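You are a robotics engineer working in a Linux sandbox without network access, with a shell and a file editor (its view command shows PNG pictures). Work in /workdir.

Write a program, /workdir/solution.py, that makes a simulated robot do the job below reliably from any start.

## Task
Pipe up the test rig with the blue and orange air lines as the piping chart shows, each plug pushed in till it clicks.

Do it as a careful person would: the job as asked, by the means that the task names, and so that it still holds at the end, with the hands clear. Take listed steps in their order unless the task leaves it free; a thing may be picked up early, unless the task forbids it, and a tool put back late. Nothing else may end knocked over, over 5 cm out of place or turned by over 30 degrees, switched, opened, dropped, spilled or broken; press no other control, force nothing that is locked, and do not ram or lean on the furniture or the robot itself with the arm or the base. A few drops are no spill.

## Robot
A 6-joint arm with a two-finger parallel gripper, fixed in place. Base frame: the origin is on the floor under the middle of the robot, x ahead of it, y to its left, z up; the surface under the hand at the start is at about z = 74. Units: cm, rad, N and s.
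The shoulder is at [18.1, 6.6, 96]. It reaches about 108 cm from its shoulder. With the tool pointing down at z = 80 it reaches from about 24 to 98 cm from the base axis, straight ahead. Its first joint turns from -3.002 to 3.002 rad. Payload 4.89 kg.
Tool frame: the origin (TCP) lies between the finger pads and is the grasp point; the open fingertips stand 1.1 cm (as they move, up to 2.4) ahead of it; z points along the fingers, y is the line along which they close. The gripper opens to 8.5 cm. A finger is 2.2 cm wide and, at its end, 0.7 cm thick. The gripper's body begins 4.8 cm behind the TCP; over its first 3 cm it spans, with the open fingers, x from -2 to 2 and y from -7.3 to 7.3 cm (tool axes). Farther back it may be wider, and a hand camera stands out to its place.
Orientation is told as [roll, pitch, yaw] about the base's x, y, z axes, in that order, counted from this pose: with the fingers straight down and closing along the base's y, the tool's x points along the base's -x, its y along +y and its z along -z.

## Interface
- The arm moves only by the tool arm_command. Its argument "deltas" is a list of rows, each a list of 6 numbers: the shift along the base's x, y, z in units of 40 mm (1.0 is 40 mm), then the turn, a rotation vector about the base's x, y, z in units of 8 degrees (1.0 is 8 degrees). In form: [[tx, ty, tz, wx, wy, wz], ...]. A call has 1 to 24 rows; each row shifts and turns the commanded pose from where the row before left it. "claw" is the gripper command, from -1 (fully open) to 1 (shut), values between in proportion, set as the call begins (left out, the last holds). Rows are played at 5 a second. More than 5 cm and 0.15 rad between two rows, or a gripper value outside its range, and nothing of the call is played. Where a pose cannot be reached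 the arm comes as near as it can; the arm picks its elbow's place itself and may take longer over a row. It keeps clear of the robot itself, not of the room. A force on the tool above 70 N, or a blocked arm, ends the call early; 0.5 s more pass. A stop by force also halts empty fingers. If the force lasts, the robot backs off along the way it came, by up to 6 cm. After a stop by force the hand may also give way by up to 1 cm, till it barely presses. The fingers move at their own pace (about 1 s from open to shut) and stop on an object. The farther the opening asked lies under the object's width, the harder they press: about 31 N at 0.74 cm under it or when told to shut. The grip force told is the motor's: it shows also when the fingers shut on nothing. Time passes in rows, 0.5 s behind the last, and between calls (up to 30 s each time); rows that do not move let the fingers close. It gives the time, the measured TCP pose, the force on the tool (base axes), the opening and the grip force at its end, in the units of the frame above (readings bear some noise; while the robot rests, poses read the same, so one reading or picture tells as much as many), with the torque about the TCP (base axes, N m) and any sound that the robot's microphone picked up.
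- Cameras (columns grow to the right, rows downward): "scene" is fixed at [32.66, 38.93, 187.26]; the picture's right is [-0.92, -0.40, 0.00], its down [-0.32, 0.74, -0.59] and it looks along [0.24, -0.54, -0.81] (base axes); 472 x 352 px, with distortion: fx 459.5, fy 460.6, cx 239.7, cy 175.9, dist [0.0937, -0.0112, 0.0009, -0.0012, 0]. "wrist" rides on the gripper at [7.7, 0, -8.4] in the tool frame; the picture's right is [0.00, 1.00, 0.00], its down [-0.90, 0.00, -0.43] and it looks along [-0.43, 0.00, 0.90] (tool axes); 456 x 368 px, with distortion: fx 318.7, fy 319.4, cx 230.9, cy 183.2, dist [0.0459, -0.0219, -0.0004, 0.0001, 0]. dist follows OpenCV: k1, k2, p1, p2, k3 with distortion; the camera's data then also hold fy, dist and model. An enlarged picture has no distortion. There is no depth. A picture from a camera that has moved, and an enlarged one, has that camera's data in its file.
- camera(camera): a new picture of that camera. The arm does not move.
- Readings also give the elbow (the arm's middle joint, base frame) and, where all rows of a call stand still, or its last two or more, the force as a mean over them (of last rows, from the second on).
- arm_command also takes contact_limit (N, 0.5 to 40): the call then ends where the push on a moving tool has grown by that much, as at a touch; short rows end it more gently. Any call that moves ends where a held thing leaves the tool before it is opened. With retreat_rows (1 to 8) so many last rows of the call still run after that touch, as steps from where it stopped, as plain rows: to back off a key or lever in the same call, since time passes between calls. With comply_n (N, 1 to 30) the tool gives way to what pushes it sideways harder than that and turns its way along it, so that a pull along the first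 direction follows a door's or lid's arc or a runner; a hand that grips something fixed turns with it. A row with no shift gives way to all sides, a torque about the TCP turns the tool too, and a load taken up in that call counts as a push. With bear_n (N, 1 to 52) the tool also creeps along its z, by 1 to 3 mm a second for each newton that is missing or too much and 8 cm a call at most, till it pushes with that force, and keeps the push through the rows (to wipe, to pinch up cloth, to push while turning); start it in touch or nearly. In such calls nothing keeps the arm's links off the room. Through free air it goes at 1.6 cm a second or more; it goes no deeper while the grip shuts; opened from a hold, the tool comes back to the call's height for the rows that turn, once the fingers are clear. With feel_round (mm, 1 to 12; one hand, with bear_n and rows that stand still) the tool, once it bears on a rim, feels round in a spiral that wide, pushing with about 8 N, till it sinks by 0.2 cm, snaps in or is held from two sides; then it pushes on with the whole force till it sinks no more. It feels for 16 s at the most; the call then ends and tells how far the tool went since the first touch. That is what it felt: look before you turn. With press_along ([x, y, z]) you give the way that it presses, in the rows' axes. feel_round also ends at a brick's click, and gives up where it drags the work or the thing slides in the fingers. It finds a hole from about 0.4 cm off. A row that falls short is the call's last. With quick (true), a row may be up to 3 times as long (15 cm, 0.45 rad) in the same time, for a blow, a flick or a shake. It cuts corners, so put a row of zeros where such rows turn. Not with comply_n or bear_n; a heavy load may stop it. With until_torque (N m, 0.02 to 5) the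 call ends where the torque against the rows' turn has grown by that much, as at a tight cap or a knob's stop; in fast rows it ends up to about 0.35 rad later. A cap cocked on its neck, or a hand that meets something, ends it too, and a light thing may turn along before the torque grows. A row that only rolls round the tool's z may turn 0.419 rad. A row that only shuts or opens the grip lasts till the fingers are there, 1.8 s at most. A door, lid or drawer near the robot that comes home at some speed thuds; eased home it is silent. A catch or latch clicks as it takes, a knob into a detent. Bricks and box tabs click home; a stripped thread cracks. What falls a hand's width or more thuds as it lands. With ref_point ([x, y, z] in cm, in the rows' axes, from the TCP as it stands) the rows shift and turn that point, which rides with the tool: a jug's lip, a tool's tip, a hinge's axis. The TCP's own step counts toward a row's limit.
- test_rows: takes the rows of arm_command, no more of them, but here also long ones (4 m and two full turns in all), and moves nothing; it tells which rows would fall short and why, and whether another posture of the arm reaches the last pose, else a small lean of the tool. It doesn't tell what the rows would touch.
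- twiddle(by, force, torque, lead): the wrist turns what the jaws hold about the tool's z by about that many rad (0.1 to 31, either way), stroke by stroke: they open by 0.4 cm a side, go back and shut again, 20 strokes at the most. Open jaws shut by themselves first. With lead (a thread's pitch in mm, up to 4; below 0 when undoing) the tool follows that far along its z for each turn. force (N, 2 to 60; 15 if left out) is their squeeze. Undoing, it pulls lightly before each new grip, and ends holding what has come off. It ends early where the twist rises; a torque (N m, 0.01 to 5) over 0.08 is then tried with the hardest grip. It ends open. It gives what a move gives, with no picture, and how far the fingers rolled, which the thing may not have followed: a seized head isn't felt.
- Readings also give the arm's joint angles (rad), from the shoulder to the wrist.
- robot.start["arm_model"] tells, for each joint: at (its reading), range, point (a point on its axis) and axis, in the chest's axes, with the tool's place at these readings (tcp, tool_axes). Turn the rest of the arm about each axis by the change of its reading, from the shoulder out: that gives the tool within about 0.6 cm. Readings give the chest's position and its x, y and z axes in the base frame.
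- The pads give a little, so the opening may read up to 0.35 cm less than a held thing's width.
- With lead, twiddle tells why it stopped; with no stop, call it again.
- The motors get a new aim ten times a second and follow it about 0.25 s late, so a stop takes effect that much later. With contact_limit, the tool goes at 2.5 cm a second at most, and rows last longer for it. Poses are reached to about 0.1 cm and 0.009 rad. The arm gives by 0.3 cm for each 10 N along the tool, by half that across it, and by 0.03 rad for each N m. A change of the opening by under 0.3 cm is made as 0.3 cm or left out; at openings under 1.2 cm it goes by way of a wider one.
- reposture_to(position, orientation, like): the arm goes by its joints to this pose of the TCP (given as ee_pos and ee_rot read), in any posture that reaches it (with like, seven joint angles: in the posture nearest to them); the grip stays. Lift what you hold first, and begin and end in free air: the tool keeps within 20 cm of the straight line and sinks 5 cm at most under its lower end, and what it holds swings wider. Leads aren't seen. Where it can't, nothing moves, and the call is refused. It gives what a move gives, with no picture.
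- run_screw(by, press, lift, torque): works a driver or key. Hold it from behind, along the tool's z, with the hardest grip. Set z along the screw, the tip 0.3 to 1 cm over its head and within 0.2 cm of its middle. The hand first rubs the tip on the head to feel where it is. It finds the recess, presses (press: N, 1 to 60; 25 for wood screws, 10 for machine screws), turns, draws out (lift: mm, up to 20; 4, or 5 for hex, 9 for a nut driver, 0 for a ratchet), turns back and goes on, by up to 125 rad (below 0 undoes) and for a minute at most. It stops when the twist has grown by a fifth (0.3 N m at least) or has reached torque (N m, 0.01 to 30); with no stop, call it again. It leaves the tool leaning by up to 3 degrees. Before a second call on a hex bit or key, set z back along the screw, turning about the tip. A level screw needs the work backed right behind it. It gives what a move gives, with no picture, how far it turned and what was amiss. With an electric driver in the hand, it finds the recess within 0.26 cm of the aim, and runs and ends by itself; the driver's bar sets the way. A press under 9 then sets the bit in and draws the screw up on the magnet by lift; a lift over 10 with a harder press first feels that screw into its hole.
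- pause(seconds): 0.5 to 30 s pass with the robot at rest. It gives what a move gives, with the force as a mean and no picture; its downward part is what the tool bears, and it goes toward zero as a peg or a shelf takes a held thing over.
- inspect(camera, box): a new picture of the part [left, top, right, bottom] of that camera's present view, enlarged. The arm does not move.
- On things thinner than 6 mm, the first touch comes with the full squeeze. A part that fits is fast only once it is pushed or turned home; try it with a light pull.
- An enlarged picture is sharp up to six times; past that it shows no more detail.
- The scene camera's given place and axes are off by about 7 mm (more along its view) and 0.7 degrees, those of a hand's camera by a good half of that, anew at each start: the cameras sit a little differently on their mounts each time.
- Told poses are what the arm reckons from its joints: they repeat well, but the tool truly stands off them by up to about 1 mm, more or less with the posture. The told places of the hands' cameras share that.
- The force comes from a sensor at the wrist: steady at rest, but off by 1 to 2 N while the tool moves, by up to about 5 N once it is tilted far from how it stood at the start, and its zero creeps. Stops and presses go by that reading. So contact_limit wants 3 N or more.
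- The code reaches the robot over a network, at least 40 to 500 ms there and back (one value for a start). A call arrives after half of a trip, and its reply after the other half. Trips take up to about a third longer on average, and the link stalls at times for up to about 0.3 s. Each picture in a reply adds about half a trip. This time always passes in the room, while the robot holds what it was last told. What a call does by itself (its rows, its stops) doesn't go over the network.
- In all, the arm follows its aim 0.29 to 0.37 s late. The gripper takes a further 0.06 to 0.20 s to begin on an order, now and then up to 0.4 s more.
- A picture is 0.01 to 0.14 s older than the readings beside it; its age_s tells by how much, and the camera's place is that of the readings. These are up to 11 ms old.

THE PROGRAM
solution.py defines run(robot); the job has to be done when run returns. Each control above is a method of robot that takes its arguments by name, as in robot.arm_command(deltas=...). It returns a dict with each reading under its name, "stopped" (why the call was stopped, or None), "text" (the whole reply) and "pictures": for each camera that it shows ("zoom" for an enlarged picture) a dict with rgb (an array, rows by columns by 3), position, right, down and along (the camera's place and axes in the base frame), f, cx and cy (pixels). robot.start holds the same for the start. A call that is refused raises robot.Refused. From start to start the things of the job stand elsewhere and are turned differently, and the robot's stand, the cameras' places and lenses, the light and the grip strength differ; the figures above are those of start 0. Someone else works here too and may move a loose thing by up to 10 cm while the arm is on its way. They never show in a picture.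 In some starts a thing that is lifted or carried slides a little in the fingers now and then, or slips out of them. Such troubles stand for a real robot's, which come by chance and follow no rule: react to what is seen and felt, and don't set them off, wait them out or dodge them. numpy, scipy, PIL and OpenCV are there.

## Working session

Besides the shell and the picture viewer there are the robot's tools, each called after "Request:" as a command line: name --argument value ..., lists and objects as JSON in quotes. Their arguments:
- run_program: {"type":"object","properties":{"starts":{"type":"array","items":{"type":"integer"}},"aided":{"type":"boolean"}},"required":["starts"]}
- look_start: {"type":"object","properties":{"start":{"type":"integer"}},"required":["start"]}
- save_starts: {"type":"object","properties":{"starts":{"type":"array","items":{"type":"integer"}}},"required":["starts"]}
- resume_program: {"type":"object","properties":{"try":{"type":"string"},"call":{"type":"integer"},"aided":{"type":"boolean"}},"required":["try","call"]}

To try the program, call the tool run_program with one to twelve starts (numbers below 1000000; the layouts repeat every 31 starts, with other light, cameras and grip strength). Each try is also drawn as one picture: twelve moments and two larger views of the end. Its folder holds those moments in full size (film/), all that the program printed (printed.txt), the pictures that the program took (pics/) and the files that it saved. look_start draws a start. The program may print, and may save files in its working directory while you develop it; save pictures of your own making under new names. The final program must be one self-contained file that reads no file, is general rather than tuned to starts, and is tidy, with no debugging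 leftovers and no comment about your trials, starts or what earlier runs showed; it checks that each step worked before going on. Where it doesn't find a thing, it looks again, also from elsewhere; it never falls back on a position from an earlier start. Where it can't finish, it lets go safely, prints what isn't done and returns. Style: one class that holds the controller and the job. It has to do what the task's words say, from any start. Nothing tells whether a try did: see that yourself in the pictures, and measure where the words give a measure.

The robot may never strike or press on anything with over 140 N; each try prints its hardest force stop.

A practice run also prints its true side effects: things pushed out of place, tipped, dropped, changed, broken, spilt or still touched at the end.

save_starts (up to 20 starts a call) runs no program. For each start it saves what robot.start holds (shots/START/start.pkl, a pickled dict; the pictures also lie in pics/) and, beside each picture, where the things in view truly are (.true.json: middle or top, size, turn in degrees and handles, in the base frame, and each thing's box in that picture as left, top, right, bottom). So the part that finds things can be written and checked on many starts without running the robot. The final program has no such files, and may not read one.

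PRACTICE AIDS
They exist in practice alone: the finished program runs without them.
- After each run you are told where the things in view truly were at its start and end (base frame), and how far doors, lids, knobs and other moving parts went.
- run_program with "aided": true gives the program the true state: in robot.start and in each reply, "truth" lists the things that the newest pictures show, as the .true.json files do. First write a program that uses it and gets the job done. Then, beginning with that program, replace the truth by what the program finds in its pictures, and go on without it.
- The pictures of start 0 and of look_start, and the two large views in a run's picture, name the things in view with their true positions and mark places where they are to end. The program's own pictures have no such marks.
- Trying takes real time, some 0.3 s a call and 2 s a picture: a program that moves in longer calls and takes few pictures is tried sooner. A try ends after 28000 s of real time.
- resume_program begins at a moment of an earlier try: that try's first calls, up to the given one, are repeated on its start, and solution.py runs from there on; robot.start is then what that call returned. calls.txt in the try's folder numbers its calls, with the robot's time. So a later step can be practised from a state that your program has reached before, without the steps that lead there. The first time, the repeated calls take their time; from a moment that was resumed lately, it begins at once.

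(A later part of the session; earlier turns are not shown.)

```bash
cd /workdir && sed -n 1,420p solution.py
```

```text
"""Pipes up the test rig as the piping chart shows.

The hand camera finds the rig by its port labels, reads the wiring from the chart and traces
the air lines. Each plug is then picked up, measured in the fingers and pushed in until it
clicks. Lengths are in cm, angles in rad, forces in N.
"""
from collections import defaultdict, namedtuple
from functools import cache
from itertools import combinations, permutations, product, takewhile
from types import SimpleNamespace

import cv2
import numpy as np
from scipy import ndimage
from scipy.optimize import least_squares
from scipy.spatial import KDTree
from scipy.spatial.transform import Rotation

TABLE_Z = 74.0
INWARD, UP = np.array([1.0, 0.0, 0.0]), np.array([0.0, 0.0, 1.0])
TOOL_DOWN = np.diag([-1.0, 1.0, -1.0])
CAMERA_IN_TOOL = np.array([7.7, 0.0, -8.4])
FINGERTIP = 2.35
FINGER_HALF_WIDTH, FINGER_THICKNESS = 1.1, 0.7
FULL_OPENING, PLUG_OPENING, LINE_OPENING = 8.5, 2.5, 1.5
ARM_STIFFNESS = 30.0
HOVER, CLEAR_HEIGHT, SPARE_REACH = 11.0, 21.0, 0.7
MIDDLE_YAW, WRIST_RANGE = -0.55, 2.8
GUARDED = {"step": 0.5, "contact_limit": 6.0}
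# The hand's outline in the tool's frame, from the fingertips up to the camera.
HAND_POINTS = np.array([[x, y, FINGERTIP - back] for back, near, far, half in (
    (0.0, -1.1, 1.1, 2.1), (2.0, -1.1, 1.1, 2.6), (3.8, -1.1, 1.1, 3.0), (4.8, -2.0, 2.0, 3.9),
    (7.1, -2.0, 2.0, 6.0), (10.0, -2.0, 2.0, 7.0), (8.3, 5.0, 10.0, 2.5))
    for x in (near, far) for y in np.linspace(-half, half, 7)])

# The rig's frame: x into the ports, y to the left, origin on the table under the face's middle.
PORT_Y = 28.25 - np.array([0.0, 4.2, 12.5, 16.7, 21.5, 25.7, 30.5, 34.7, 42.5, 46.7, 52.3, 56.5])
PORT_X, PORT_Z, BORE_RADIUS = -0.3, 4.2, 0.31
RIG_HALF_LENGTH, BLOCK_HEIGHT, RIG_HEIGHT, VALVE_X = 34.0, 6.8, 10.0, 1.5
TABLE_FRONT, TABLE_SIDE = -33.0, 46.8
LABEL_Z, LABEL_HALF = 5.9, np.array([1.49, 0.545])

# The plug's frame: x toward the stem's tip, origin in the middle of its length.
PLUG_HALF, BODY_FRONT, BODY_REAR = 2.3, 0.9, -1.3
BODY_FLAT, BODY_CORNER = 0.7, 0.808
STEM_LENGTH = PLUG_HALF - BODY_FRONT
GRIP_STATION = -0.55
PLUG_SHAPES = [np.array([[x, radius * np.cos(angle), radius * np.sin(angle)] for x, radius in rings
                         for angle in np.arange(sides) * 2 * np.pi / sides])
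               for sides, rings in ((6, ((0.9, 0.737), (0.87, 0.794), (-1.29, 0.794), (-1.32, 0.737))),
                                    (20, ((-1.32, 0.52), (-1.6, 0.52), (-2.3, 0.3))),
                                    (20, ((-2.3, 0.18), (-3.2, 0.18))))]
# Discs (station, radius) that cover a plug seen from above.
PLUG_DISCS = np.array([[-1.8, 0.5], [-1.0, 0.8], [-0.2, 0.8], [0.5, 0.8], [1.5, 0.3], [2.0, 0.3]])
LINE_LENGTH, LINE_RADIUS, TRACE_STEP = 42.0, 0.18, 0.5
BLUE, BLACK, ORANGE = -1, 0, 1
COLOUR_NAME = {BLUE: "blue", ORANGE: "orange"}

# The space over the table is carved in cells; the camera looks at it from (x, y, z, pitch, roll).
CELL, PLAN_CORNER, PLAN_SIZE = 0.15, np.array([-45.0, -57.0]), (304, 760)
LEVELS = np.arange(-0.3, 8.0, 0.25)
SURVEY_POSES = [(-38.0, -14.0, 58.0, -0.05, 0.16), (-38.0, 18.0, 58.0, -0.05, -0.2), (-18.0, 3.0, 52.0, 0.23, -0.04)]

# How far off a plug's pose may be: shifts along its own axes, then turns about them.
DOUBT_ON_TABLE = np.array([1.0, 1.0, 0.1, 0.1, 0.04, 0.3])
DOUBT_ALOFT = np.array([1.0, 1.0, 0.4, 0.3, 0.4, 0.3])
DOUBT_IN_HAND = np.array([0.5, 0.1, 0.5, 0.3, 0.3, 0.02])
# The stem is aimed a little nose up, since the wrist gives under the push.
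NOSE_UP = 0.04
# Where the stem is tried after a miss: further left, higher, and more nose up.
SEARCH = [(0.0, 0.0, 0.0), (0.0, 0.18, 0.0), (0.0, -0.18, 0.0), (0.0, 0.0, 0.035), (0.0, 0.0, -0.035),
          (0.18, 0.0, 0.0), (-0.18, 0.0, 0.0), (0.0, 0.36, 0.0), (0.0, -0.36, 0.0)]
PUSH_FORCES = [20.0, 20.0, 21.0, 24.0, 26.0, 28.0, 28.0]
MAX_ROUNDS = 70

Plug = namedtuple("Plug", "colour position axes score port", defaults=(0.0, None))
Line = namedtuple("Line", "plug mate course")


class PipingJob:
    """The controller and the job."""

    def __init__(self, robot):
        self.robot = robot
        self.state = robot.start
        self.sounds = []
        self.mount = np.zeros(6)
        self.rig = np.zeros(3)
        self.wiring = None
        self.plan = None
        self.heights = None
        self.lines = []
        self.memory = []
        self.occupied = []
        self.clicked = set()
        self.tried = []
        self.attempts = defaultdict(list)

    # ------------------------------------------------------------------ motion

    @staticmethod
    def turn(yaw=0.0, pitch=0.0, roll=0.0):
        return Rotation.from_euler("xyz", [roll, pitch, yaw]).as_matrix()

    @staticmethod
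    def wrap(angle):
        return (angle + np.pi) % (2 * np.pi) - np.pi

    @staticmethod
    def grid(first, second):
        return np.stack(np.meshgrid(first, second, indexing="ij"), -1)

    def from_base(self, point):
        return (np.asarray(point, float) - [self.rig[0], self.rig[1], TABLE_Z]) @ self.turn(self.rig[2])

    @property
    def position(self):
        return self.from_base(self.state["ee_pos"])

    @property
    def axes(self):
        return self.turn(-self.rig[2]) @ self.turn(*self.state["ee_rot"][::-1]) @ TOOL_DOWN

    @property
    def force(self):
        return np.array(self.state.get("mean force", self.state["force"]), float) @ self.turn(self.rig[2])

    def angles(self, axes):
        """The tool's yaw, pitch and roll; the yaw does not wrap within the wrist's range."""
        yaw, pitch, roll = Rotation.from_matrix(axes @ TOOL_DOWN).as_euler("ZYX")
        return np.array([MIDDLE_YAW + self.wrap(yaw - MIDDLE_YAW), pitch, roll])

    def move(self, position, axes=None, step=4.8, rest=1, opening=None, **options):
        """Goes evenly to a pose and rests for some rows; tells whether nothing stopped the arm."""
        to_base = self.turn(self.rig[2])
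        way = to_base @ (position - self.position)
        start = self.angles(self.axes)
        end = start if axes is None else self.angles(axes)
        count = int(np.ceil(max(np.linalg.norm(way) / step, np.linalg.norm(end - start) / 0.105)))
        poses = [to_base @ self.turn(*angles) for angles in np.linspace(start, end, count + 1)]
        rows = [np.r_[way / count / 4.0, Rotation.from_matrix(after @ before.T).as_rotvec() / np.radians(8.0)].tolist()
                for before, after in zip(poses, poses[1:])] + [[0.0] * 6] * rest
        if opening is not None:
            options["claw"] = float(1.0 - 2.0 * opening / FULL_OPENING)
        for first in range(0, len(rows), 24):
            self.state = self.robot.arm_command(deltas=rows[first:first + 24], **options)
            self.sounds.append(str(self.state.get("heard") or ""))
            if self.state["stopped"]:
                return False
        return True

    def shift(self, by, **options):
        return self.move(self.position + by, **options)

    def set_opening(self, opening):
        self.shift(np.zeros(3), rest=3, opening=opening)

    def spare_reach(self, position, axes):
        """How far the arm is from being stretched out at this pose; below 0 too where the wrist cannot turn so far."""
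        model = self.robot.start["arm_model"]
        point, axis = np.array(model["point"]), np.array(model["axis"])
        tool_length = (np.array(model["tcp"]) - point[5]) @ axis[6]
        wrist = np.array(model["tcp"]) - tool_length * axis[6]
        sideways, crank = (wrist - point[0]) @ axis[1], (point[4] - wrist) @ axis[5]
        links = np.linalg.norm(np.cross([point[3] - point[1], point[4] - point[3]], axis[1]), axis=1)
        offset = position - tool_length * axes[:, 2] - self.from_base(point[0] + self.robot.start["chest position"])
        out = np.sqrt(max(offset[0] ** 2 + offset[1] ** 2 - sideways ** 2, 1.0))
        heading = np.arctan2(offset[1], offset[0]) - np.arctan2(sideways, out)
        if abs(self.angles(axes)[0] - heading) > WRIST_RANGE:
            return -10.0
        lean = np.arctan2(axes[:2, 2] @ [np.cos(heading), np.sin(heading)], -axes[2, 2])
        return links.sum() - np.hypot(out - crank * np.cos(lean), offset[2] - crank * np.sin(lean))

    def view_from(self, place, yaw=0.0, pitch=0.0, roll=0.0):
        """Brings the hand camera to a place, or as near as the arm reaches, with the fingers wide open."""
        axes = self.turn(yaw, pitch, roll) @ TOOL_DOWN
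        position = place - axes @ CAMERA_IN_TOOL
        for _ in range(12):
            if self.spare_reach(position, axes) < 2.0:
                position = position + [-0.6, 0.4, -0.7]
        self.move(position, axes, rest=2, opening=FULL_OPENING)

    # ------------------------------------------------------------------ pictures

    @staticmethod
    def as_view(picture):
        axes = np.array([picture["right"], picture["down"], picture["along"]], float)
        return SimpleNamespace(
            rgb=np.asarray(picture["rgb"], np.float32),
            position=np.array(picture["position"], float),
            axes=Rotation.from_matrix(axes).as_matrix(),
            focal=np.array([picture["f"], picture.get("fy", picture["f"])], float),
            centre=np.array([picture["cx"], picture["cy"]], float),
            distortion=np.array(picture.get("dist", np.zeros(5)), float))

    def look(self):
        return self.as_view(self.robot.camera(camera="wrist")["pictures"]["wrist"])

    def enlarge(self, pixels):
        """An enlarged picture of the part of the present view that holds these pixels."""
        size = np.array(self.robot.start["pictures"]["wrist"]["rgb"].shape[1::-1])
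        low, high = np.clip(pixels.min(0), 0, size), np.clip(pixels.max(0), 0, size)
        half = size / 2 * np.clip(((high - low) / size).max(), 1 / 6, 0.9)
        middle = np.clip((low + high) / 2, half, size - half)
        box = np.r_[middle - half, middle + half].round().astype(int).tolist()
        return self.as_view(self.robot.inspect(camera="wrist", box=box)["pictures"]["zoom"])

    def look_at(self, points):
        """An enlarged picture that shows these points."""
        then, now = (self.turn(*state["ee_rot"][::-1]) for state in (self.robot.start, self.state))
        view = self.as_view(self.robot.start["pictures"]["wrist"])
        view.axes = view.axes @ then @ now.T
        view.position = self.state["ee_pos"] + now @ TOOL_DOWN @ CAMERA_IN_TOOL
        return self.enlarge(self.project(view, points).reshape(-1, 2))

    def camera_pose(self, view):
        """The camera's place and axes, corrected for how it sits on its mount."""
        tilt = cv2.Rodrigues(self.mount[3:])[0]
        return self.from_base(view.position + self.mount[:3] @ view.axes), tilt @ view.axes @ self.turn(self.rig[2])

    def pixels_per_cm(self, view, points):
        return view.focal[0] / np.linalg.norm(points - self.camera_pose(view)[0], axis=-1)

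    def project(self, view, points):
        place, axes = self.camera_pose(view)
        local = (np.asarray(points, float) - place) @ axes.T
        flat = np.clip(local[..., :2] / np.maximum(local[..., 2:], 1e-3), -1.4, 1.4)
        x, y = flat[..., 0], flat[..., 1]
        k1, k2, p1, p2, k3 = view.distortion
        r2 = x * x + y * y
        gain = 1 + r2 * (k1 + r2 * (k2 + r2 * k3))
        bent = np.stack([x * gain + 2 * p1 * x * y + p2 * (r2 + 2 * x * x),
                         y * gain + 2 * p2 * x * y + p1 * (r2 + 2 * y * y)], -1)
        return bent * view.focal + view.centre

    def on_table(self, view, pixels):
        """Where the rays of these pixels meet the table."""
        place, axes = self.camera_pose(view)
        flat = (np.asarray(pixels, float).reshape(-1, 1, 2) - view.centre) / view.focal
        flat = cv2.undistortPoints(flat, np.eye(3), view.distortion).reshape(-1, 2)
        rays = np.c_[flat, np.ones(len(flat))] @ axes
        return place - rays * place[2] / np.minimum(rays[:, 2:], -1e-3)

    @staticmethod
    def points(x, y, z):
        return np.stack(np.broadcast_arrays(x, y, z), -1).astype(float)

    @staticmethod
    def sample(image, pixels, outside=np.nan):
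        """The image's values at pixels (column, row) given in an array of any shape."""
        pixels = np.asarray(pixels, float)
        return ndimage.map_coordinates(image, [pixels[..., 1], pixels[..., 0]], order=1, cval=outside)

    @staticmethod
    def white_balance(rgb):
        """The gains that take the light's own colour out of a picture of mostly grey things."""
        pixels = rgb.reshape(-1, 3)[::7] + 1.0
        pixels = pixels[(pixels.max(1) < 1.45 * pixels.min(1)) & (pixels.min(1) > 35) & (pixels.max(1) < 250)]
        return np.median(pixels.mean(1, keepdims=True) / pixels, axis=0) if len(pixels) else np.ones(3)

    def tint(self, rgb):
        """About 1 on orange, -1 on blue and 0 on grey."""
        balanced = rgb * self.white_balance(rgb)
        red, blue = balanced[..., 0], balanced[..., 2]
        return (red - blue) / (red + blue + 40.0) / 0.42

    # ------------------------------------------------------------------ the rig

    def middle_of_lines(self, view, otherwise):
        pixels = np.argwhere((self.tint(view.rgb) > 0.75) & (view.rgb[..., 0] > 110))[:, ::-1]
        if len(pixels) < 30:
            return otherwise
        return np.median(self.on_table(view, pixels), axis=0)

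    def search_labels(self, view):
        """The pose (x, y, yaw) at which the row of dark port labels fits best, and its score."""
        cell = 0.25
        places = self.camera_pose(view)[0][:2] + self.grid(np.arange(10, 90, cell), np.arange(-70, 70, cell))
        grey = view.rgb.mean(2)

        def level(height, width):
            points = self.points(places[..., 0], places[..., 1], LABEL_Z + height)
            return cv2.blur(self.sample(grey, self.project(view, points), 128.0), (width, 1))

        dark = (level(-0.4, 9) + level(0.0, 9) + level(0.4, 9)) / 3
        gap = level(0.0, 3)
        light = np.min([level(-0.8, 9), level(0.8, 9), np.roll(gap, 8, 1), np.roll(gap, -8, 1)], axis=0)
        contrast = np.clip((light - dark) / (light + dark + 20), -0.1, 0.25)
        best = (-np.inf, None)
        for yaw in np.radians(np.arange(-20, 20.1, 0.5)):
            steps = np.round(np.outer(PORT_Y, [-np.sin(yaw), np.cos(yaw)]) / cell).astype(int)
            score = sum(np.roll(contrast, -step, (0, 1)) for step in steps) / len(steps)
            index = np.unravel_index(score.argmax(), score.shape)
            if score[index] > best[0]:
                best = (score[index], np.r_[places[index], yaw])
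        return best

    def measure_labels(self, view, slack):
        """The ports whose labels show within slack of their expected place, with their pixels."""
        cell = 0.03
        offsets = self.grid(np.arange(-57, 58) * cell, np.arange(-25, 26) * cell)
        outward = (np.abs(offsets) - LABEL_HALF).max(2)
        pattern = (np.sin(outward / 0.17 * np.pi) * (np.abs(outward) < 0.17)).astype(np.float32)
        pattern[pattern < 0] *= pattern[pattern > 0].sum() / -pattern[pattern < 0].sum()
        pad = int(slack / cell)
        window = self.grid(np.arange(-57 - pad, 58 + pad) * cell, np.arange(-25 - pad, 26 + pad) * cell)
        grey, found = view.rgb.mean(2), []
        for port, y in enumerate(PORT_Y):
            points = self.points(0.0, y + window[..., 0], LABEL_Z + window[..., 1])
            patch = self.sample(grey, self.project(view, points))
            if np.isnan(patch).any():
                continue
            score = cv2.matchTemplate(patch, pattern, cv2.TM_CCORR)
            i, j = np.unravel_index(score.argmax(), score.shape)
            if min(i, j) == 0 or max(i, j) == 2 * pad:
                continue
            seen = (patch[i:i + pattern.shape[0], j:j + pattern.shape[1]])[pattern != 0]
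            if np.corrcoef(seen, pattern[pattern != 0])[0, 1] < 0.52:
                continue
            peak = np.array([i + self.vertex(score[i - 1:i + 2, j]), j + self.vertex(score[i, j - 1:j + 2])])
            dy, dz = (peak - pad) * cell
            found.append((port, self.project(view, self.points(0.0, y + dy, LABEL_Z + dz))))
        return found

    @staticmethod
    def vertex(three):
        """How far the top of the parabola through three values lies from the middle one."""
        bend = np.minimum(three[0] - 2 * three[1] + three[2], -1e-9)
        return np.clip(0.5 * (three[0] - three[2]) / bend, -0.5, 0.5)

    def fit_rig(self, views, slack):
        """Fits the rig's pose and the camera's seat to the labels; gives each label's miss."""
        sightings = [(view, *map(np.array, zip(*found)))
                     for view in views if (found := self.measure_labels(view, slack))]
        if not sightings:
            return np.zeros(0)

        def misses(values):
            self.rig, self.mount = values[:3], values[3:]
            rows = []
            for view, ports, pixels in sightings:
                points = self.points(0.0, PORT_Y[ports], LABEL_Z)
                rows.append((self.project(view, points) - pixels) / self.pixels_per_cm(view, points)[:, None])
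            return np.vstack(rows)

        def residuals(values):
            return np.r_[misses(values).ravel() / 0.04, values[3:6] / 0.4, values[6:] / 0.007]

        fit = least_squares(residuals, np.r_[self.rig, self.mount], loss="soft_l1", x_scale="jac")
        return np.linalg.norm(misses(fit.x), axis=1)

    def find_rig(self):
        """Finds the rig behind the lines, then measures it and the camera's seat from close by."""
        middle = self.middle_of_lines(self.as_view(self.robot.start["pictures"]["wrist"]), self.position)
        self.view_from(np.r_[middle[0] - 12, middle[1], 56.0])
        middle = self.middle_of_lines(self.look(), middle)
        for dx, dy in ((0, 0), (0, -15), (0, 15), (10, 0), (-8, 0), (10, -25), (10, 25)):
            self.rig, self.mount = np.zeros(3), np.zeros(6)
            self.view_from(np.r_[max(middle[0] - 28 + dx, 28), middle[1] + dy, 34.0], pitch=-0.7)
            score, self.rig = self.search_labels(self.look())
            if score > 0.04 and self.measure_rig():
                return True
        return False

    def measure_rig(self):
        views = []
        for x, y, z, yaw, pitch in ((-32, 0, 27, 0.0, -0.6), (-19, 20, 21, 0.0, -0.35),
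                                    (-16, 20, 20, -0.6, -0.25), (-13, 0, 21, 0.0, -0.1),
                                    (-17, -17, 20, 0.55, -0.4), (-19, -16, 21, -0.3, -0.4)):
            self.view_from(np.array([x, y, z]), yaw, pitch)
            views.append(self.look())
            if len(self.fit_rig(views, 0.9)) < 5:
                return False
        misses = self.fit_rig(views, 0.25)
        return len(misses) >= 24 and np.median(misses) < 0.08

    # ------------------------------------------------------------------ the chart

    def read_wiring(self, view):
        """The chart's lines as (colour, port, port), or None where the picture leaves doubt.

        The chart draws the ports as a row of dots in the rig's order. A line runs down from
        its dot, across and up to the other dot; the hand camera sees that upside down.
        """
        grey, tint = view.rgb.max(2), self.tint(view.rgb)
        paper = cv2.dilate(cv2.blur(grey, (5, 5)), np.ones((25, 25)))
        ink = cv2.GaussianBlur(grey / (paper + 1), (0, 0), 2.0)
        spots = np.argwhere((ink == cv2.erode(ink, np.ones((7, 7)))) & (ink < 0.6))[:, ::-1]
        angles = np.radians(np.arange(-30, 30.1, 1.0))
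        reach = np.arange(6.0, 200.0)
        rays = np.stack([np.sin(angles), -np.cos(angles)], -1)[:, None] * reach[:, None]
        dots = []
        for spot in spots:
            along = self.sample(tint, spot + rays, 0.0)
            for colour in (BLUE, ORANGE):
                drawn = ndimage.binary_closing(np.pad(along * colour > 0.3, ((0, 0), (4, 4))), np.ones((1, 8)))
                run = np.cumprod(drawn[:, 4:-4], axis=1)
                best = (run * along * colour).sum(1).argmax()
                if run[best].sum() >= 8:
                    dots.append((spot, colour, spot + rays[best, max(run[best].sum() - 3, 0)]))
        if len(dots) < len(PORT_Y):
            return None
        places = np.array([spot for spot, _, _ in dots], float)
        rows = [np.abs((places - a) @ [b[1] - a[1], a[0] - b[0]]) < 3.5 * np.linalg.norm(b - a)
                for a, b in combinations(places, 2)]
        dots = sorted((dot for dot, kept in zip(dots, max(rows, key=np.sum)) if kept), key=lambda dot: -dot[0][0])
        if len(dots) != len(PORT_Y):
            return None
        wiring = []
        for colour in (BLUE, ORANGE):
            drawn = cv2.dilate(tint * colour, np.ones((3, 3))) > 0.3
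            for a, b in combinations([port for port, dot in enumerate(dots) if dot[1] == colour], 2):
                across = np.linspace(dots[a][2], dots[b][2], 100)
                if self.sample(drawn.astype(np.float32), across, 0.0).mean() > 0.85:
                    wiring.append((colour, a, b))
        ports = sorted(port for _, a, b in wiring for port in (a, b))
        return wiring if ports == list(range(len(PORT_Y))) else None

    def read_chart(self):
        """Reads the chart behind the rig until two pictures agree."""
```

```bash
cd /workdir && sed -n 420,810p solution.py
```

```text
        """Reads the chart behind the rig until two pictures agree."""
        readings = []
        for x, y, z in ((-22, 0, 34), (-16, -6, 32), (-16, 6, 32), (-10, 0, 34), (-24, -12, 38), (-24, 12, 38)):
            self.view_from(np.array([x, y, z]), pitch=-1.05)
            view = self.look()
            lit = view.rgb.max(2) > 0.5 * np.percentile(view.rgb, 95)
            pixels = np.argwhere((self.tint(view.rgb) > 0.45) & lit)[:, ::-1]
            pixels = pixels[pixels[:, 1] > self.project(view, self.points(0.0, y, RIG_HEIGHT))[1]]
            if len(pixels) < 50:
                continue
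            corners = np.percentile(pixels, [0.5, 99.5], axis=0)
            wiring = self.read_wiring(self.enlarge(corners + np.ptp(corners[:, 0]) * np.array([[-0.22], [0.22]])))
            if wiring and wiring in readings:
                self.wiring = wiring
                return True
            readings.append(wiring)
        return False

    # ------------------------------------------------------------------ plugs and lines on the table

    def paint(self, view):
        """Adds to a view how black, how orange and how blue each of its pixels is."""
        tint, value = self.tint(view.rgb), view.rgb.max(2)
        width = min(int(3.2 * view.focal[0] / self.camera_pose(view)[0][2]) | 1, 201)
        blue, orange = np.clip(-2.0 * tint - 0.28, 0, 1), np.clip(1.6 * tint - 0.3, 0, 1)
        blue = cv2.morphologyEx(blue, cv2.MORPH_TOPHAT, np.ones((width, width)))
        between = np.minimum(*(cv2.dilate(layer, np.ones((3, 3))) for layer in (blue, orange)))
        blue = np.maximum(blue, between - orange)
        ground = cv2.medianBlur(value.astype(np.uint8), width) + 1.0
        black = np.clip(1.7 - 2.0 * value / ground, 0, 1) * (1 - blue) * (1 - orange)
        view.layers = np.dstack([black, orange, blue]).astype(np.float32)
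        return view

    def level_maps(self, sights, corner, size, cell):
        """What each sight, the views from one place, shows at a level; NaN where it shows nothing."""
        maps = np.full((len(sights), *size, 3), np.nan, np.float32)
        for shown, views in zip(maps, sights):
            for view in views:
                place, axes = self.camera_pose(view)
                lens = np.vstack([np.c_[np.diag(view.focal), view.centre], UP])
                warp = lens @ axes @ np.c_[[0.0, cell, 0.0], [cell, 0.0, 0.0], corner - place]
                cv2.warpPerspective(view.layers, warp, size[::-1], shown,
                                    cv2.INTER_LINEAR | cv2.WARP_INVERSE_MAP, cv2.BORDER_TRANSPARENT)
        return maps

    def carve(self, sights):
        """For each colour, how surely it fills each cell over the table, going by three sights."""
        levels = []
        for z in LEVELS:
            maps = self.level_maps(sights, np.r_[PLAN_CORNER, z], PLAN_SIZE, CELL)
            seen = np.isnan(maps[..., :1]).sum(0) < 2
            a, b, c = maps = np.fmin(maps, 1.0)
            middle = np.maximum(np.minimum(a, b), np.minimum(np.maximum(a, b), c))
            filled = (maps[..., BLACK] + maps[..., ORANGE] + maps[..., BLUE]).min(0)
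            levels.append(np.minimum(middle, filled[..., None]) * seen)
        return np.moveaxis(np.array(levels), 3, 0)

    def read(self, layer, places, corner=PLAN_CORNER, cell=CELL):
        return self.sample(layer, (places[..., 1::-1] - corner[1::-1]) / cell, 0.0)

    @staticmethod
    def heading(plug):
        return np.arctan2(plug.axes[1, 0], plug.axes[0, 0])

    def match_plug(self, sights, colour, middle, slack):
        """The level plug near a point that fits the sights best."""
        corner, cell = middle - [6.0, 6.0, 0.0], 0.08
        maps = self.level_maps(sights, corner, (151, 151), cell)
        hidden = ndimage.maximum_filter(np.nan_to_num(maps[..., -colour], nan=1.0), (1, 3, 3))
        weights = (1.05 - hidden[..., None]) ** 2 * np.isfinite(maps)
        layers = np.nansum(weights * maps, 0) / (weights.sum(0) + 1e-6)
        layers[..., -colour] = np.minimum(hidden.min(0), 1 - layers[..., colour]) * weights.any((0, 3))
        offsets = self.grid(*[np.arange(-slack, slack + 0.01, 0.15)] * 2).reshape(-1, 2)
        places = middle + np.c_[offsets, np.zeros(len(offsets))]
        turns = Rotation.from_rotvec(np.outer(np.arange(-np.pi, np.pi, np.pi / 36), UP)).as_matrix()

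        def mean(layer, along, across):
            spots = np.einsum("hij,nj->hni", turns[:, :2, :2], self.grid(along, across).reshape(-1, 2))
            return self.read(layer, places[:, None, None, :2] + spots, corner, cell).mean(2)

        black, own, other = (layers[..., index] for index in (BLACK, colour, -colour))
        body = mean(own + 0.7 * other, np.linspace(-0.9, 0.9, 5), np.linspace(-0.6, 0.6, 5))
        boot = mean(black + 0.3 * other, [-1.85, -1.6, -1.35], [-0.25, 0.0, 0.25])
        line = np.max([mean(own + 0.5 * other, [-3.1, -2.7], [side]) for side in (-0.3, 0.0, 0.3)], axis=0)
        stem = mean(own, [1.6, 1.9, 2.2], [0.0])
        flanks = mean(own, [-0.8, -0.1, 0.6], [-1.15, 1.15])
        scores = body ** 2 * np.sqrt(boot) * (0.4 + 0.6 * line) * (1 - 0.4 * stem) * (1 - 0.3 * flanks)
        scores *= np.clip(2 * mean(own, [-0.7, 0.3], [-0.4, 0.4]), 0, 1)
        place, turn = np.unravel_index(scores.argmax(), scores.shape)
        return Plug(colour, places[place], turns[turn], scores[place, turn])

    def seated_plug(self, colour, port):
        return Plug(colour, np.array([PORT_X - BODY_FRONT, PORT_Y[port], PORT_Z]), np.eye(3), 1.0, port)

    def find_plugs(self, sights, space, colour):
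        """The plugs of a colour that are in the ports, and whatever else may be one."""
        bulk = ndimage.uniform_filter(space[colour], (3, 7, 7))
        at_ports = bulk[np.abs(LEVELS - PORT_Z).argmin()]
        plugs = [self.seated_plug(colour, port) for wire in self.wiring if wire[0] == colour for port in wire[1:]
                 if self.read(at_ports, self.points([-1.4, -1.9, -2.4], PORT_Y[port], 0.0)).max() > 0.4]
        places = PLAN_CORNER + CELL * self.grid(*map(np.arange, PLAN_SIZE))
        bulk[:, places[..., 0] > -0.6] = 0.0
        for plug in plugs:
            bulk[LEVELS > 1.4] *= (places[..., 0] < -5.5) | (np.abs(places[..., 1] - plug.position[1]) > 2.0)
        solid, heights = bulk.max(0), LEVELS[ndimage.uniform_filter(bulk ** 2, (1, 13, 13)).argmax(0)]
        while solid.max() > 0.4 and len(plugs) < 80:
            cell = np.unravel_index(solid.argmax(), solid.shape)
            plugs += [self.match_plug(sights, colour, np.r_[places[cell], height], 0.6)
                      for height in {BODY_FLAT, max(heights[cell], BODY_FLAT)}]
            solid[np.linalg.norm(places - places[cell], axis=2) < 1.1] = 0.0
        return plugs

    @staticmethod
    def distinct(plugs):
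        """The plugs that are clear enough and the clearest at their places, the clearest first."""
        kept = []
        for plug in sorted(plugs, key=lambda plug: -plug.score):
            offsets = [(plug.position - other.position) @ other.axes for other in kept]
            if plug.score > 0.25 and not any((np.abs(offset) < [2.0, 1.1, 2.0]).all() for offset in offsets):
                kept.append(plug)
        return kept

    def trace(self, gain, plug, length):
        """Follows the line from a plug's boot; gives, for each step, the cheapest courses so far.

        Each is a row of x, y, heading, cost and the index of the course that it continues.
        """
        bends = np.array([-0.45, -0.22, -0.08, 0.0, 0.08, 0.22, 0.45])
        start = plug.position - PLUG_HALF * plug.axes[:, 0]
        courses = np.array([[*(start + side * plug.axes[:, 1])[:2], self.heading(plug) + np.pi, 0.0, 0]
                            for side in (-0.2, 0.0, 0.2)])
        history = [courses]
        for _ in range(int(length / TRACE_STEP)):
            headings = (courses[:, 2:3] + bends).ravel()
            parents = np.repeat(np.arange(len(courses)), len(bends))
            places = courses[parents, :2] + TRACE_STEP * np.c_[np.cos(headings), np.sin(headings)]
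            costs = (courses[:, 3:4] + 4.0 * bends ** 2).ravel() + 1 - self.read(gain, places)
            order = np.argsort(costs)
            cells = np.round(np.c_[places / 0.25, self.wrap(headings) / 0.17]) @ [1e6, 1e2, 1.0]
            kept = order[np.sort(np.unique(cells[order], return_index=True)[1])[:1500]]
            courses = np.c_[places, headings, costs, parents][kept]
            history.append(courses)
        return history

    def follow_back(self, history, colour, step, index):
        """The course, as rows of x, y, z and heading, that leads to one entry of a trace."""
        rows = []
        for courses in history[step::-1]:
            rows.insert(0, courses[index])
            index = int(courses[index, 4])
        rows = np.array(rows)
        heights = ndimage.median_filter(self.read(self.heights[colour], rows), 9, mode="nearest")
        return np.c_[rows[:, :2], np.maximum(heights, LINE_RADIUS), ndimage.uniform_filter1d(rows[:, 2], 5)]

    def link(self, first, second, outward, inward):
        """The likeliest line between two plugs, where the traces from both meet half way, and its cost."""
        def features(courses, sense, costs):
            return np.c_[2.0 * courses[:, :2], sense * np.cos(courses[:, 2]), sense * np.sin(courses[:, 2]), np.sqrt(costs)]

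        half = int(LINE_LENGTH / 2 / TRACE_STEP)
        entries = np.array([(step, index) for step in range(half - 16, len(inward)) for index in range(len(inward[step]))])
        courses, extra = np.vstack(inward[half - 16:]), (entries[:, 0] - half) * TRACE_STEP
        costs = courses[:, 3] + np.maximum(-0.2 * extra, 0) + np.maximum(0.5 * (-extra - 3.0), 2.0 * (extra - 2.0)).clip(0)
        distances, nearest = KDTree(features(courses, -2.5, costs)).query(features(outward[half], 2.5, 0 * outward[half][:, 3]))
        costs = outward[half][:, 3] + distances ** 2 - 0.2 * half
        near = self.follow_back(outward, first.colour, half, costs.argmin())
        far = self.follow_back(inward, first.colour, *entries[nearest[costs.argmin()]])[-2::-1]
        course = np.vstack([near, far + [0.0, 0.0, 0.0, np.pi]])
        course[:, 3] = np.unwrap(course[:, 3])
        return costs.min(), Line(first, second, course)

    def guess_line(self, gain, plug):
        """The line of a plug whose mate does not show: that is taken to lie where the trace ends."""
        history = self.trace(gain, plug, LINE_LENGTH)
        course = self.follow_back(history, plug.colour, len(history) - 1, 0)
        axes = self.turn(course[-1, 3])
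        return Line(plug, Plug(plug.colour, course[-1, :3] + PLUG_HALF * axes[:, 0], axes), course)

    @staticmethod
    def reversed_line(line):
        return Line(line.mate, line.plug, line.course[::-1] + [0.0, 0.0, 0.0, np.pi])

    def surprise(self, first, second):
        """How unlike any line of the last survey, or a line laid out ready, these two ends lie."""
        def moved(now, before):
            if now.port is not None or before.port is not None:
                return 0.0 if now.port == before.port else 20.0
            return min(np.linalg.norm(now.position - before.position), 8.0)

        costs = [moved(first, a) + moved(second, b)
                 for ends in self.memory if ends[0].colour == first.colour for a, b in permutations(ends)]
        if first.port is None and second.port is None:
            along, across, _ = np.abs((second.position - first.position) @ first.axes)
            askew = abs(self.wrap(self.heading(first) - self.heading(second)))
            costs.append(3.0 + min(2 * along + max(across - 6.0, 0.0) + 15 * askew, 10.0))
        return min(costs + [16.0])

    def pair_up(self, plugs, colour):
        """Sorts the plugs of one colour into lines, and drops what only looks like a plug."""
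        covered = np.maximum(self.plan[-colour], self.plan[BLACK])
        gain = cv2.GaussianBlur(np.maximum(1.3 * self.plan[colour], 0.4 * covered), (0, 0), 0.1 / CELL)
        gain[PLAN_CORNER[0] + CELL * np.arange(len(gain)) < TABLE_FRONT] += 0.4
        gain = np.minimum(gain, 1.0)
        traces = [self.trace(gain, plug, LINE_LENGTH / 2 + 5.0) for plug in plugs]
        links, costs = {}, {(end,): 25.0 for end in range(len(plugs))}
        for a, b in combinations(range(len(plugs)), 2):
            cost, links[a, b] = self.link(plugs[a], plugs[b], traces[a], traces[b])
            costs[a, b] = min(cost, 38.0) + self.surprise(plugs[a], plugs[b])
        for ends in costs:
            costs[ends] -= sum(60.0 * min(plugs[end].score, 0.55) for end in ends)
        choices = [choice for count in range(sum(wire[0] == colour for wire in self.wiring) + 1)
                   for choice in combinations(costs, count) if len(set(sum(choice, ()))) == len(sum(choice, ()))]
        best = min(choices, key=lambda choice: sum(costs[ends] for ends in choice))
        lines = [links[ends] for ends in best if ends in links]
        for line in lines:
            cv2.polylines(gain, [np.int32((line.course[:, 1::-1] - PLAN_CORNER[::-1]) / CELL + 0.5)], False, 0.4, 3)
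        return lines + [self.guess_line(gain, plugs[ends[0]]) for ends in best if ends not in links]

    def sort_out(self, sights):
        """Finds the plugs in the ports and on the table, and the courses of the lines between them."""
        space = self.carve(sights)
        self.plan = space.max(1)
        self.heights = LEVELS[(ndimage.uniform_filter(space, (1, 3, 3, 3)) - 0.015 * LEVELS[:, None, None]).argmax(1)]
        plugs = self.distinct(self.find_plugs(sights, space, BLUE) + self.find_plugs(sights, space, ORANGE))
        self.occupied = [plug.port for plug in plugs if plug.port is not None]
        self.lines = [line for colour in (BLUE, ORANGE)
                      for line in self.pair_up([plug for plug in plugs if plug.colour == colour][:8], colour)]

    def survey(self):
        """Looks over the table from three places; from three others too while a plug is missing."""
        for width, offset in ((44.0, [0.0, 0.0, 0.0]), (56.0, [-3.0, 5.0, 5.0])):
            sights = []
            for *place, pitch, roll in SURVEY_POSES:
                self.view_from(np.add(place, offset), pitch=pitch, roll=roll)
                halves = [self.points([-38.0, -38.0, 0.0, 0.0], [-1.5 * side, width * side] * 2, [0, 0, 5, 5])
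                          for side in (-1, 1)]
                sights.append([self.paint(self.look_at(half)) for half in halves])
            self.sort_out(sights)
            if sum(line.mate.score > 0 for line in self.lines) == len(self.wiring):
                break
        self.memory = [line[:2] for line in self.lines] + self.memory * (len(self.lines) < len(self.wiring))

    # ------------------------------------------------------------------ measuring a plug

    def outline(self, view, plug, shape):
        """The corners and outward edge normals of a convex part of the plug in the picture."""
        pixels = self.project(view, shape @ plug.axes.T + plug.position)
        corners = pixels[cv2.convexHull(pixels.astype(np.float32), returnPoints=False)[:, 0]]
        edges = np.roll(corners, -1, 0) - corners
        return corners, edges[:, ::-1] * [1, -1] / (np.linalg.norm(edges, axis=1, keepdims=True) + 1e-9)

    @staticmethod
    def beyond(outline, pixels):
        """How far pixels lie outside an outline; negative inside it."""
        return ((pixels[:, None] - outline[0]) * outline[1]).sum(2).max(1)

    def colour_edges(self, view, plug, maps, scale, reach, half_width):
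        """The pixels where the colour ends near the body's, the boot's and the line's outlines."""
        body, boot, stub = (self.outline(view, plug, shape) for shape in PLUG_SHAPES)
        strip = self.outline(view, plug, np.c_[self.grid([-4.0, 3.0], [-half_width, half_width]).reshape(-1, 2), np.zeros(4)])
        tint, colour = maps
        steps = np.arange(-reach - 0.1, reach + 0.1, 0.01) * scale
        found, expected = [], 0
        for (corners, normals), other, side, fall in ((body, boot, 1, 1), (boot, body, -1, -1), (stub, boot, -1, 1)):
            loop = np.vstack([corners, corners[:1]])
            way = np.r_[0, np.cumsum(np.linalg.norm(np.diff(loop, axis=0), axis=1))]
            stations = np.arange(0, way[-1], 0.05 * scale)
            pixels = np.c_[np.interp(stations, way, loop[:, 0]), np.interp(stations, way, loop[:, 1])]
            visible = (side * self.beyond(other, pixels) > 0.08 * scale) & (self.beyond(strip, pixels) < 0)
            pixels, normals = pixels[visible], normals[np.searchsorted(way, stations[visible], "right") - 1]
            profiles = pixels[:, None] + normals[:, None] * steps[:, None]
            level = np.clip(self.sample(tint, profiles, 0.0), 0.0, 0.7)
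            drop = fall * (level[:, :-14] - level[:, 14:])
            drop = ndimage.uniform_filter1d(drop, 9, axis=1) * (1 - 0.3 * (steps[7:-7] / steps[0]) ** 2)
            slope = -fall * ndimage.gaussian_filter1d(self.sample(colour, profiles, 0.0), 1.5, axis=1, order=1)
            slope *= np.abs(np.arange(len(steps)) - 7 - drop.argmax(1)[:, None]) <= 7
            weight = np.maximum(slope - 0.5 * slope.max(1, keepdims=True), 1e-9)
            edge = (weight * steps).sum(1) / weight.sum(1)
            found.append((pixels + normals * edge[:, None])[drop.max(1, initial=0) > 0.25])
            expected += len(pixels)
        return found, expected

    def fit_plug(self, view, guess, doubt, half_width=1.5):
        """Fits the plug's shape to a picture; doubt is the guess's spread in the plug's own axes."""
        balanced = view.rgb * self.white_balance(view.rgb)
        maps = [cv2.GaussianBlur(image * guess.colour, (0, 0), 0.8)
                for image in (self.tint(view.rgb), balanced[..., 0] - balanced[..., 2])]
        scale = self.pixels_per_cm(view, guess.position)

        def changed(values):
            return Plug(guess.colour, guess.position + guess.axes @ values[:3],
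                        guess.axes @ cv2.Rodrigues(values[3:])[0])

        def misses(values):
            return np.concatenate([self.beyond(self.outline(view, changed(values), shape), pixels)
                                   for shape, pixels in zip(PLUG_SHAPES, edges)]) / scale

        values = np.zeros(6)
        for reach in (0.4, 0.25, 0.12, 0.06):
            edges, expected = self.colour_edges(view, changed(values), maps, scale, reach, half_width)
            if sum(map(len, edges)) < 30:
                return guess._replace(score=0.0)
            values = least_squares(lambda v: np.r_[misses(v) / (0.3 * reach), 3 * v / doubt], values,
                                   loss="soft_l1", x_scale=0.1, max_nfev=12).x
        return changed(values)._replace(score=(np.abs(misses(values)) < 0.04).sum() / expected)

    # ------------------------------------------------------------------ room for the hand

    def grip_pose(self, place, heading, lean, height):
        """The tool's pose with its fingertips round a place, their lowest corner at a height."""
        level = self.turn(heading)
        axes = level @ self.turn(pitch=-lean) @ TOOL_DOWN
        tips = np.r_[place[:2], height] + level @ [lean, 0.0, FINGER_HALF_WIDTH * abs(np.sin(lean))]
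        return tips - FINGERTIP * axes[:, 2], axes

    def body_grip(self, plug, lean):
        """The tool's pose that grips a plug's body, with the fingers leaning against its axis."""
        place = plug.position + GRIP_STATION * plug.axes[:, 0]
        lean += np.arcsin(plug.axes[2, 0])
        return self.grip_pose(place, self.heading(plug), lean, max(place[2] - 0.34 - 0.45 * abs(lean), 0.12))

    def collides(self, position, axes, margin, skip=None):
        """Whether the hand, at this pose, comes within margin of the rig, a plug in it or the table's sides."""
        x, y, z = (position + HAND_POINTS @ axes.T).T
        hits = (np.abs(y) < RIG_HALF_LENGTH) & (((x > -margin) & (z < BLOCK_HEIGHT + margin))
                                                | ((x > VALVE_X - margin) & (z < RIG_HEIGHT + margin)))
        hits |= np.abs(y) > TABLE_SIDE - margin
        for port in set(self.occupied) - {skip}:
            hits |= ((x > PORT_X - BODY_FRONT - PLUG_HALF - margin) & (z < PORT_Z + BODY_CORNER + margin)
                     & (np.abs(y - PORT_Y[port]) < BODY_CORNER + margin))
        return hits.any()

    def can_grip(self, position, axes):
        return (axes[2, 2] < -0.75 and self.spare_reach(position + HOVER * UP, axes) > SPARE_REACH
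                and not self.collides(position, axes, 0.6))

    def port_tilts(self, port):
        """The leans of the fingers and rolls about the stem that reach a port, the least first."""
        seat = np.array([PORT_X, PORT_Y[port], PORT_Z + 3.0])
        tilts = product(np.arange(0, 0.41, 0.04), np.arange(-9, 10) * 0.04)
        for lean, roll in sorted(tilts, key=lambda tilt: 3 * tilt[0] ** 2 + tilt[1] ** 2):
            axes = self.turn(roll=roll) @ self.turn(pitch=-lean) @ TOOL_DOWN
            if self.spare_reach(seat - FINGERTIP * axes[:, 2], axes) > SPARE_REACH:
                yield lean, roll

    def tilt_for(self, plug, port):
        """The least tilt with which a plug can be gripped and brought into a port, or None."""
        return next((tilt for tilt in self.port_tilts(port) if self.can_grip(*self.body_grip(plug, tilt[0]))), None)

    @staticmethod
    def discs(line, start=0):
        """Discs (x, y, radius) that cover a line from a step of its course on; wider where it stands high."""
        course = line.course[start:]
        rows = [np.c_[course[:, :2], LINE_RADIUS + 0.15 * course[:, 2]]]
        for plug in [line.mate] if start else line[:2]:
            rows.append(np.c_[plug.position[:2] + PLUG_DISCS[:, :1] * plug.axes[:2, 0], PLUG_DISCS[:, 1]])
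        return np.vstack(rows)

    def others(self, line):
        return [other for other in self.lines if line.plug is not other.plug and line.plug is not other.mate]

    def obstacles(self, line, start):
        return np.vstack([self.discs(line, start)] + [self.discs(other) for other in self.others(line)])

    def anchored(self, line):
        """Discs that cover the other lines that are plugged in, and so cannot give way."""
        return np.vstack([np.zeros((0, 3))] + [self.discs(other) for other in self.others(line)
                                               if {other.plug.port, other.mate.port} != {None}])

    @staticmethod
    def gap(discs, places, headings, half_length, half_width):
        """How far the nearest disc stays off a rectangle round each place; below 0 where it reaches in."""
        dx, dy = (discs[:, axis] - places[..., axis, None] for axis in (0, 1))
        cos, sin = np.cos(headings)[..., None], np.sin(headings)[..., None]
        along, across = np.abs(dx * cos + dy * sin) - half_length, np.abs(dy * cos - dx * sin) - half_width
        outside = np.hypot(np.maximum(along, 0), np.maximum(across, 0)) + np.minimum(np.maximum(along, across), 0)
        return (outside - discs[:, 2]).min(-1, initial=10.0)

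    def room(self, discs, places, headings):
        """How much room there is to spare round plugs at these poses and the fingers that take them."""
        grips = places[..., :2] + GRIP_STATION * np.stack([np.cos(headings), np.sin(headings)], -1)
        return np.minimum(self.gap(discs, grips, headings, FINGER_HALF_WIDTH, PLUG_OPENING / 2 + FINGER_THICKNESS),
                          self.gap(discs, places, headings, PLUG_HALF, 0.3))

    def free_place(self, line, near):
        """A place near a point, within easy reach, where a line's plug and the fingers have room."""
        places = self.grid(np.arange(-22.0, -8.0), np.clip(near[1], -22.0, 22.0) + np.arange(-10.0, 10.1)).reshape(-1, 2)
        places = np.c_[places, np.full(len(places), BODY_FLAT)]
        spare = np.array([self.spare_reach(place + HOVER * UP, TOOL_DOWN) for place in places])
        room = self.room(self.obstacles(line, 60), places, np.zeros(len(places)))
        costs = np.maximum(2.0 - room, 0) + 0.1 * np.linalg.norm(places - near, axis=1) + np.maximum(3.0 - spare, 0)
```

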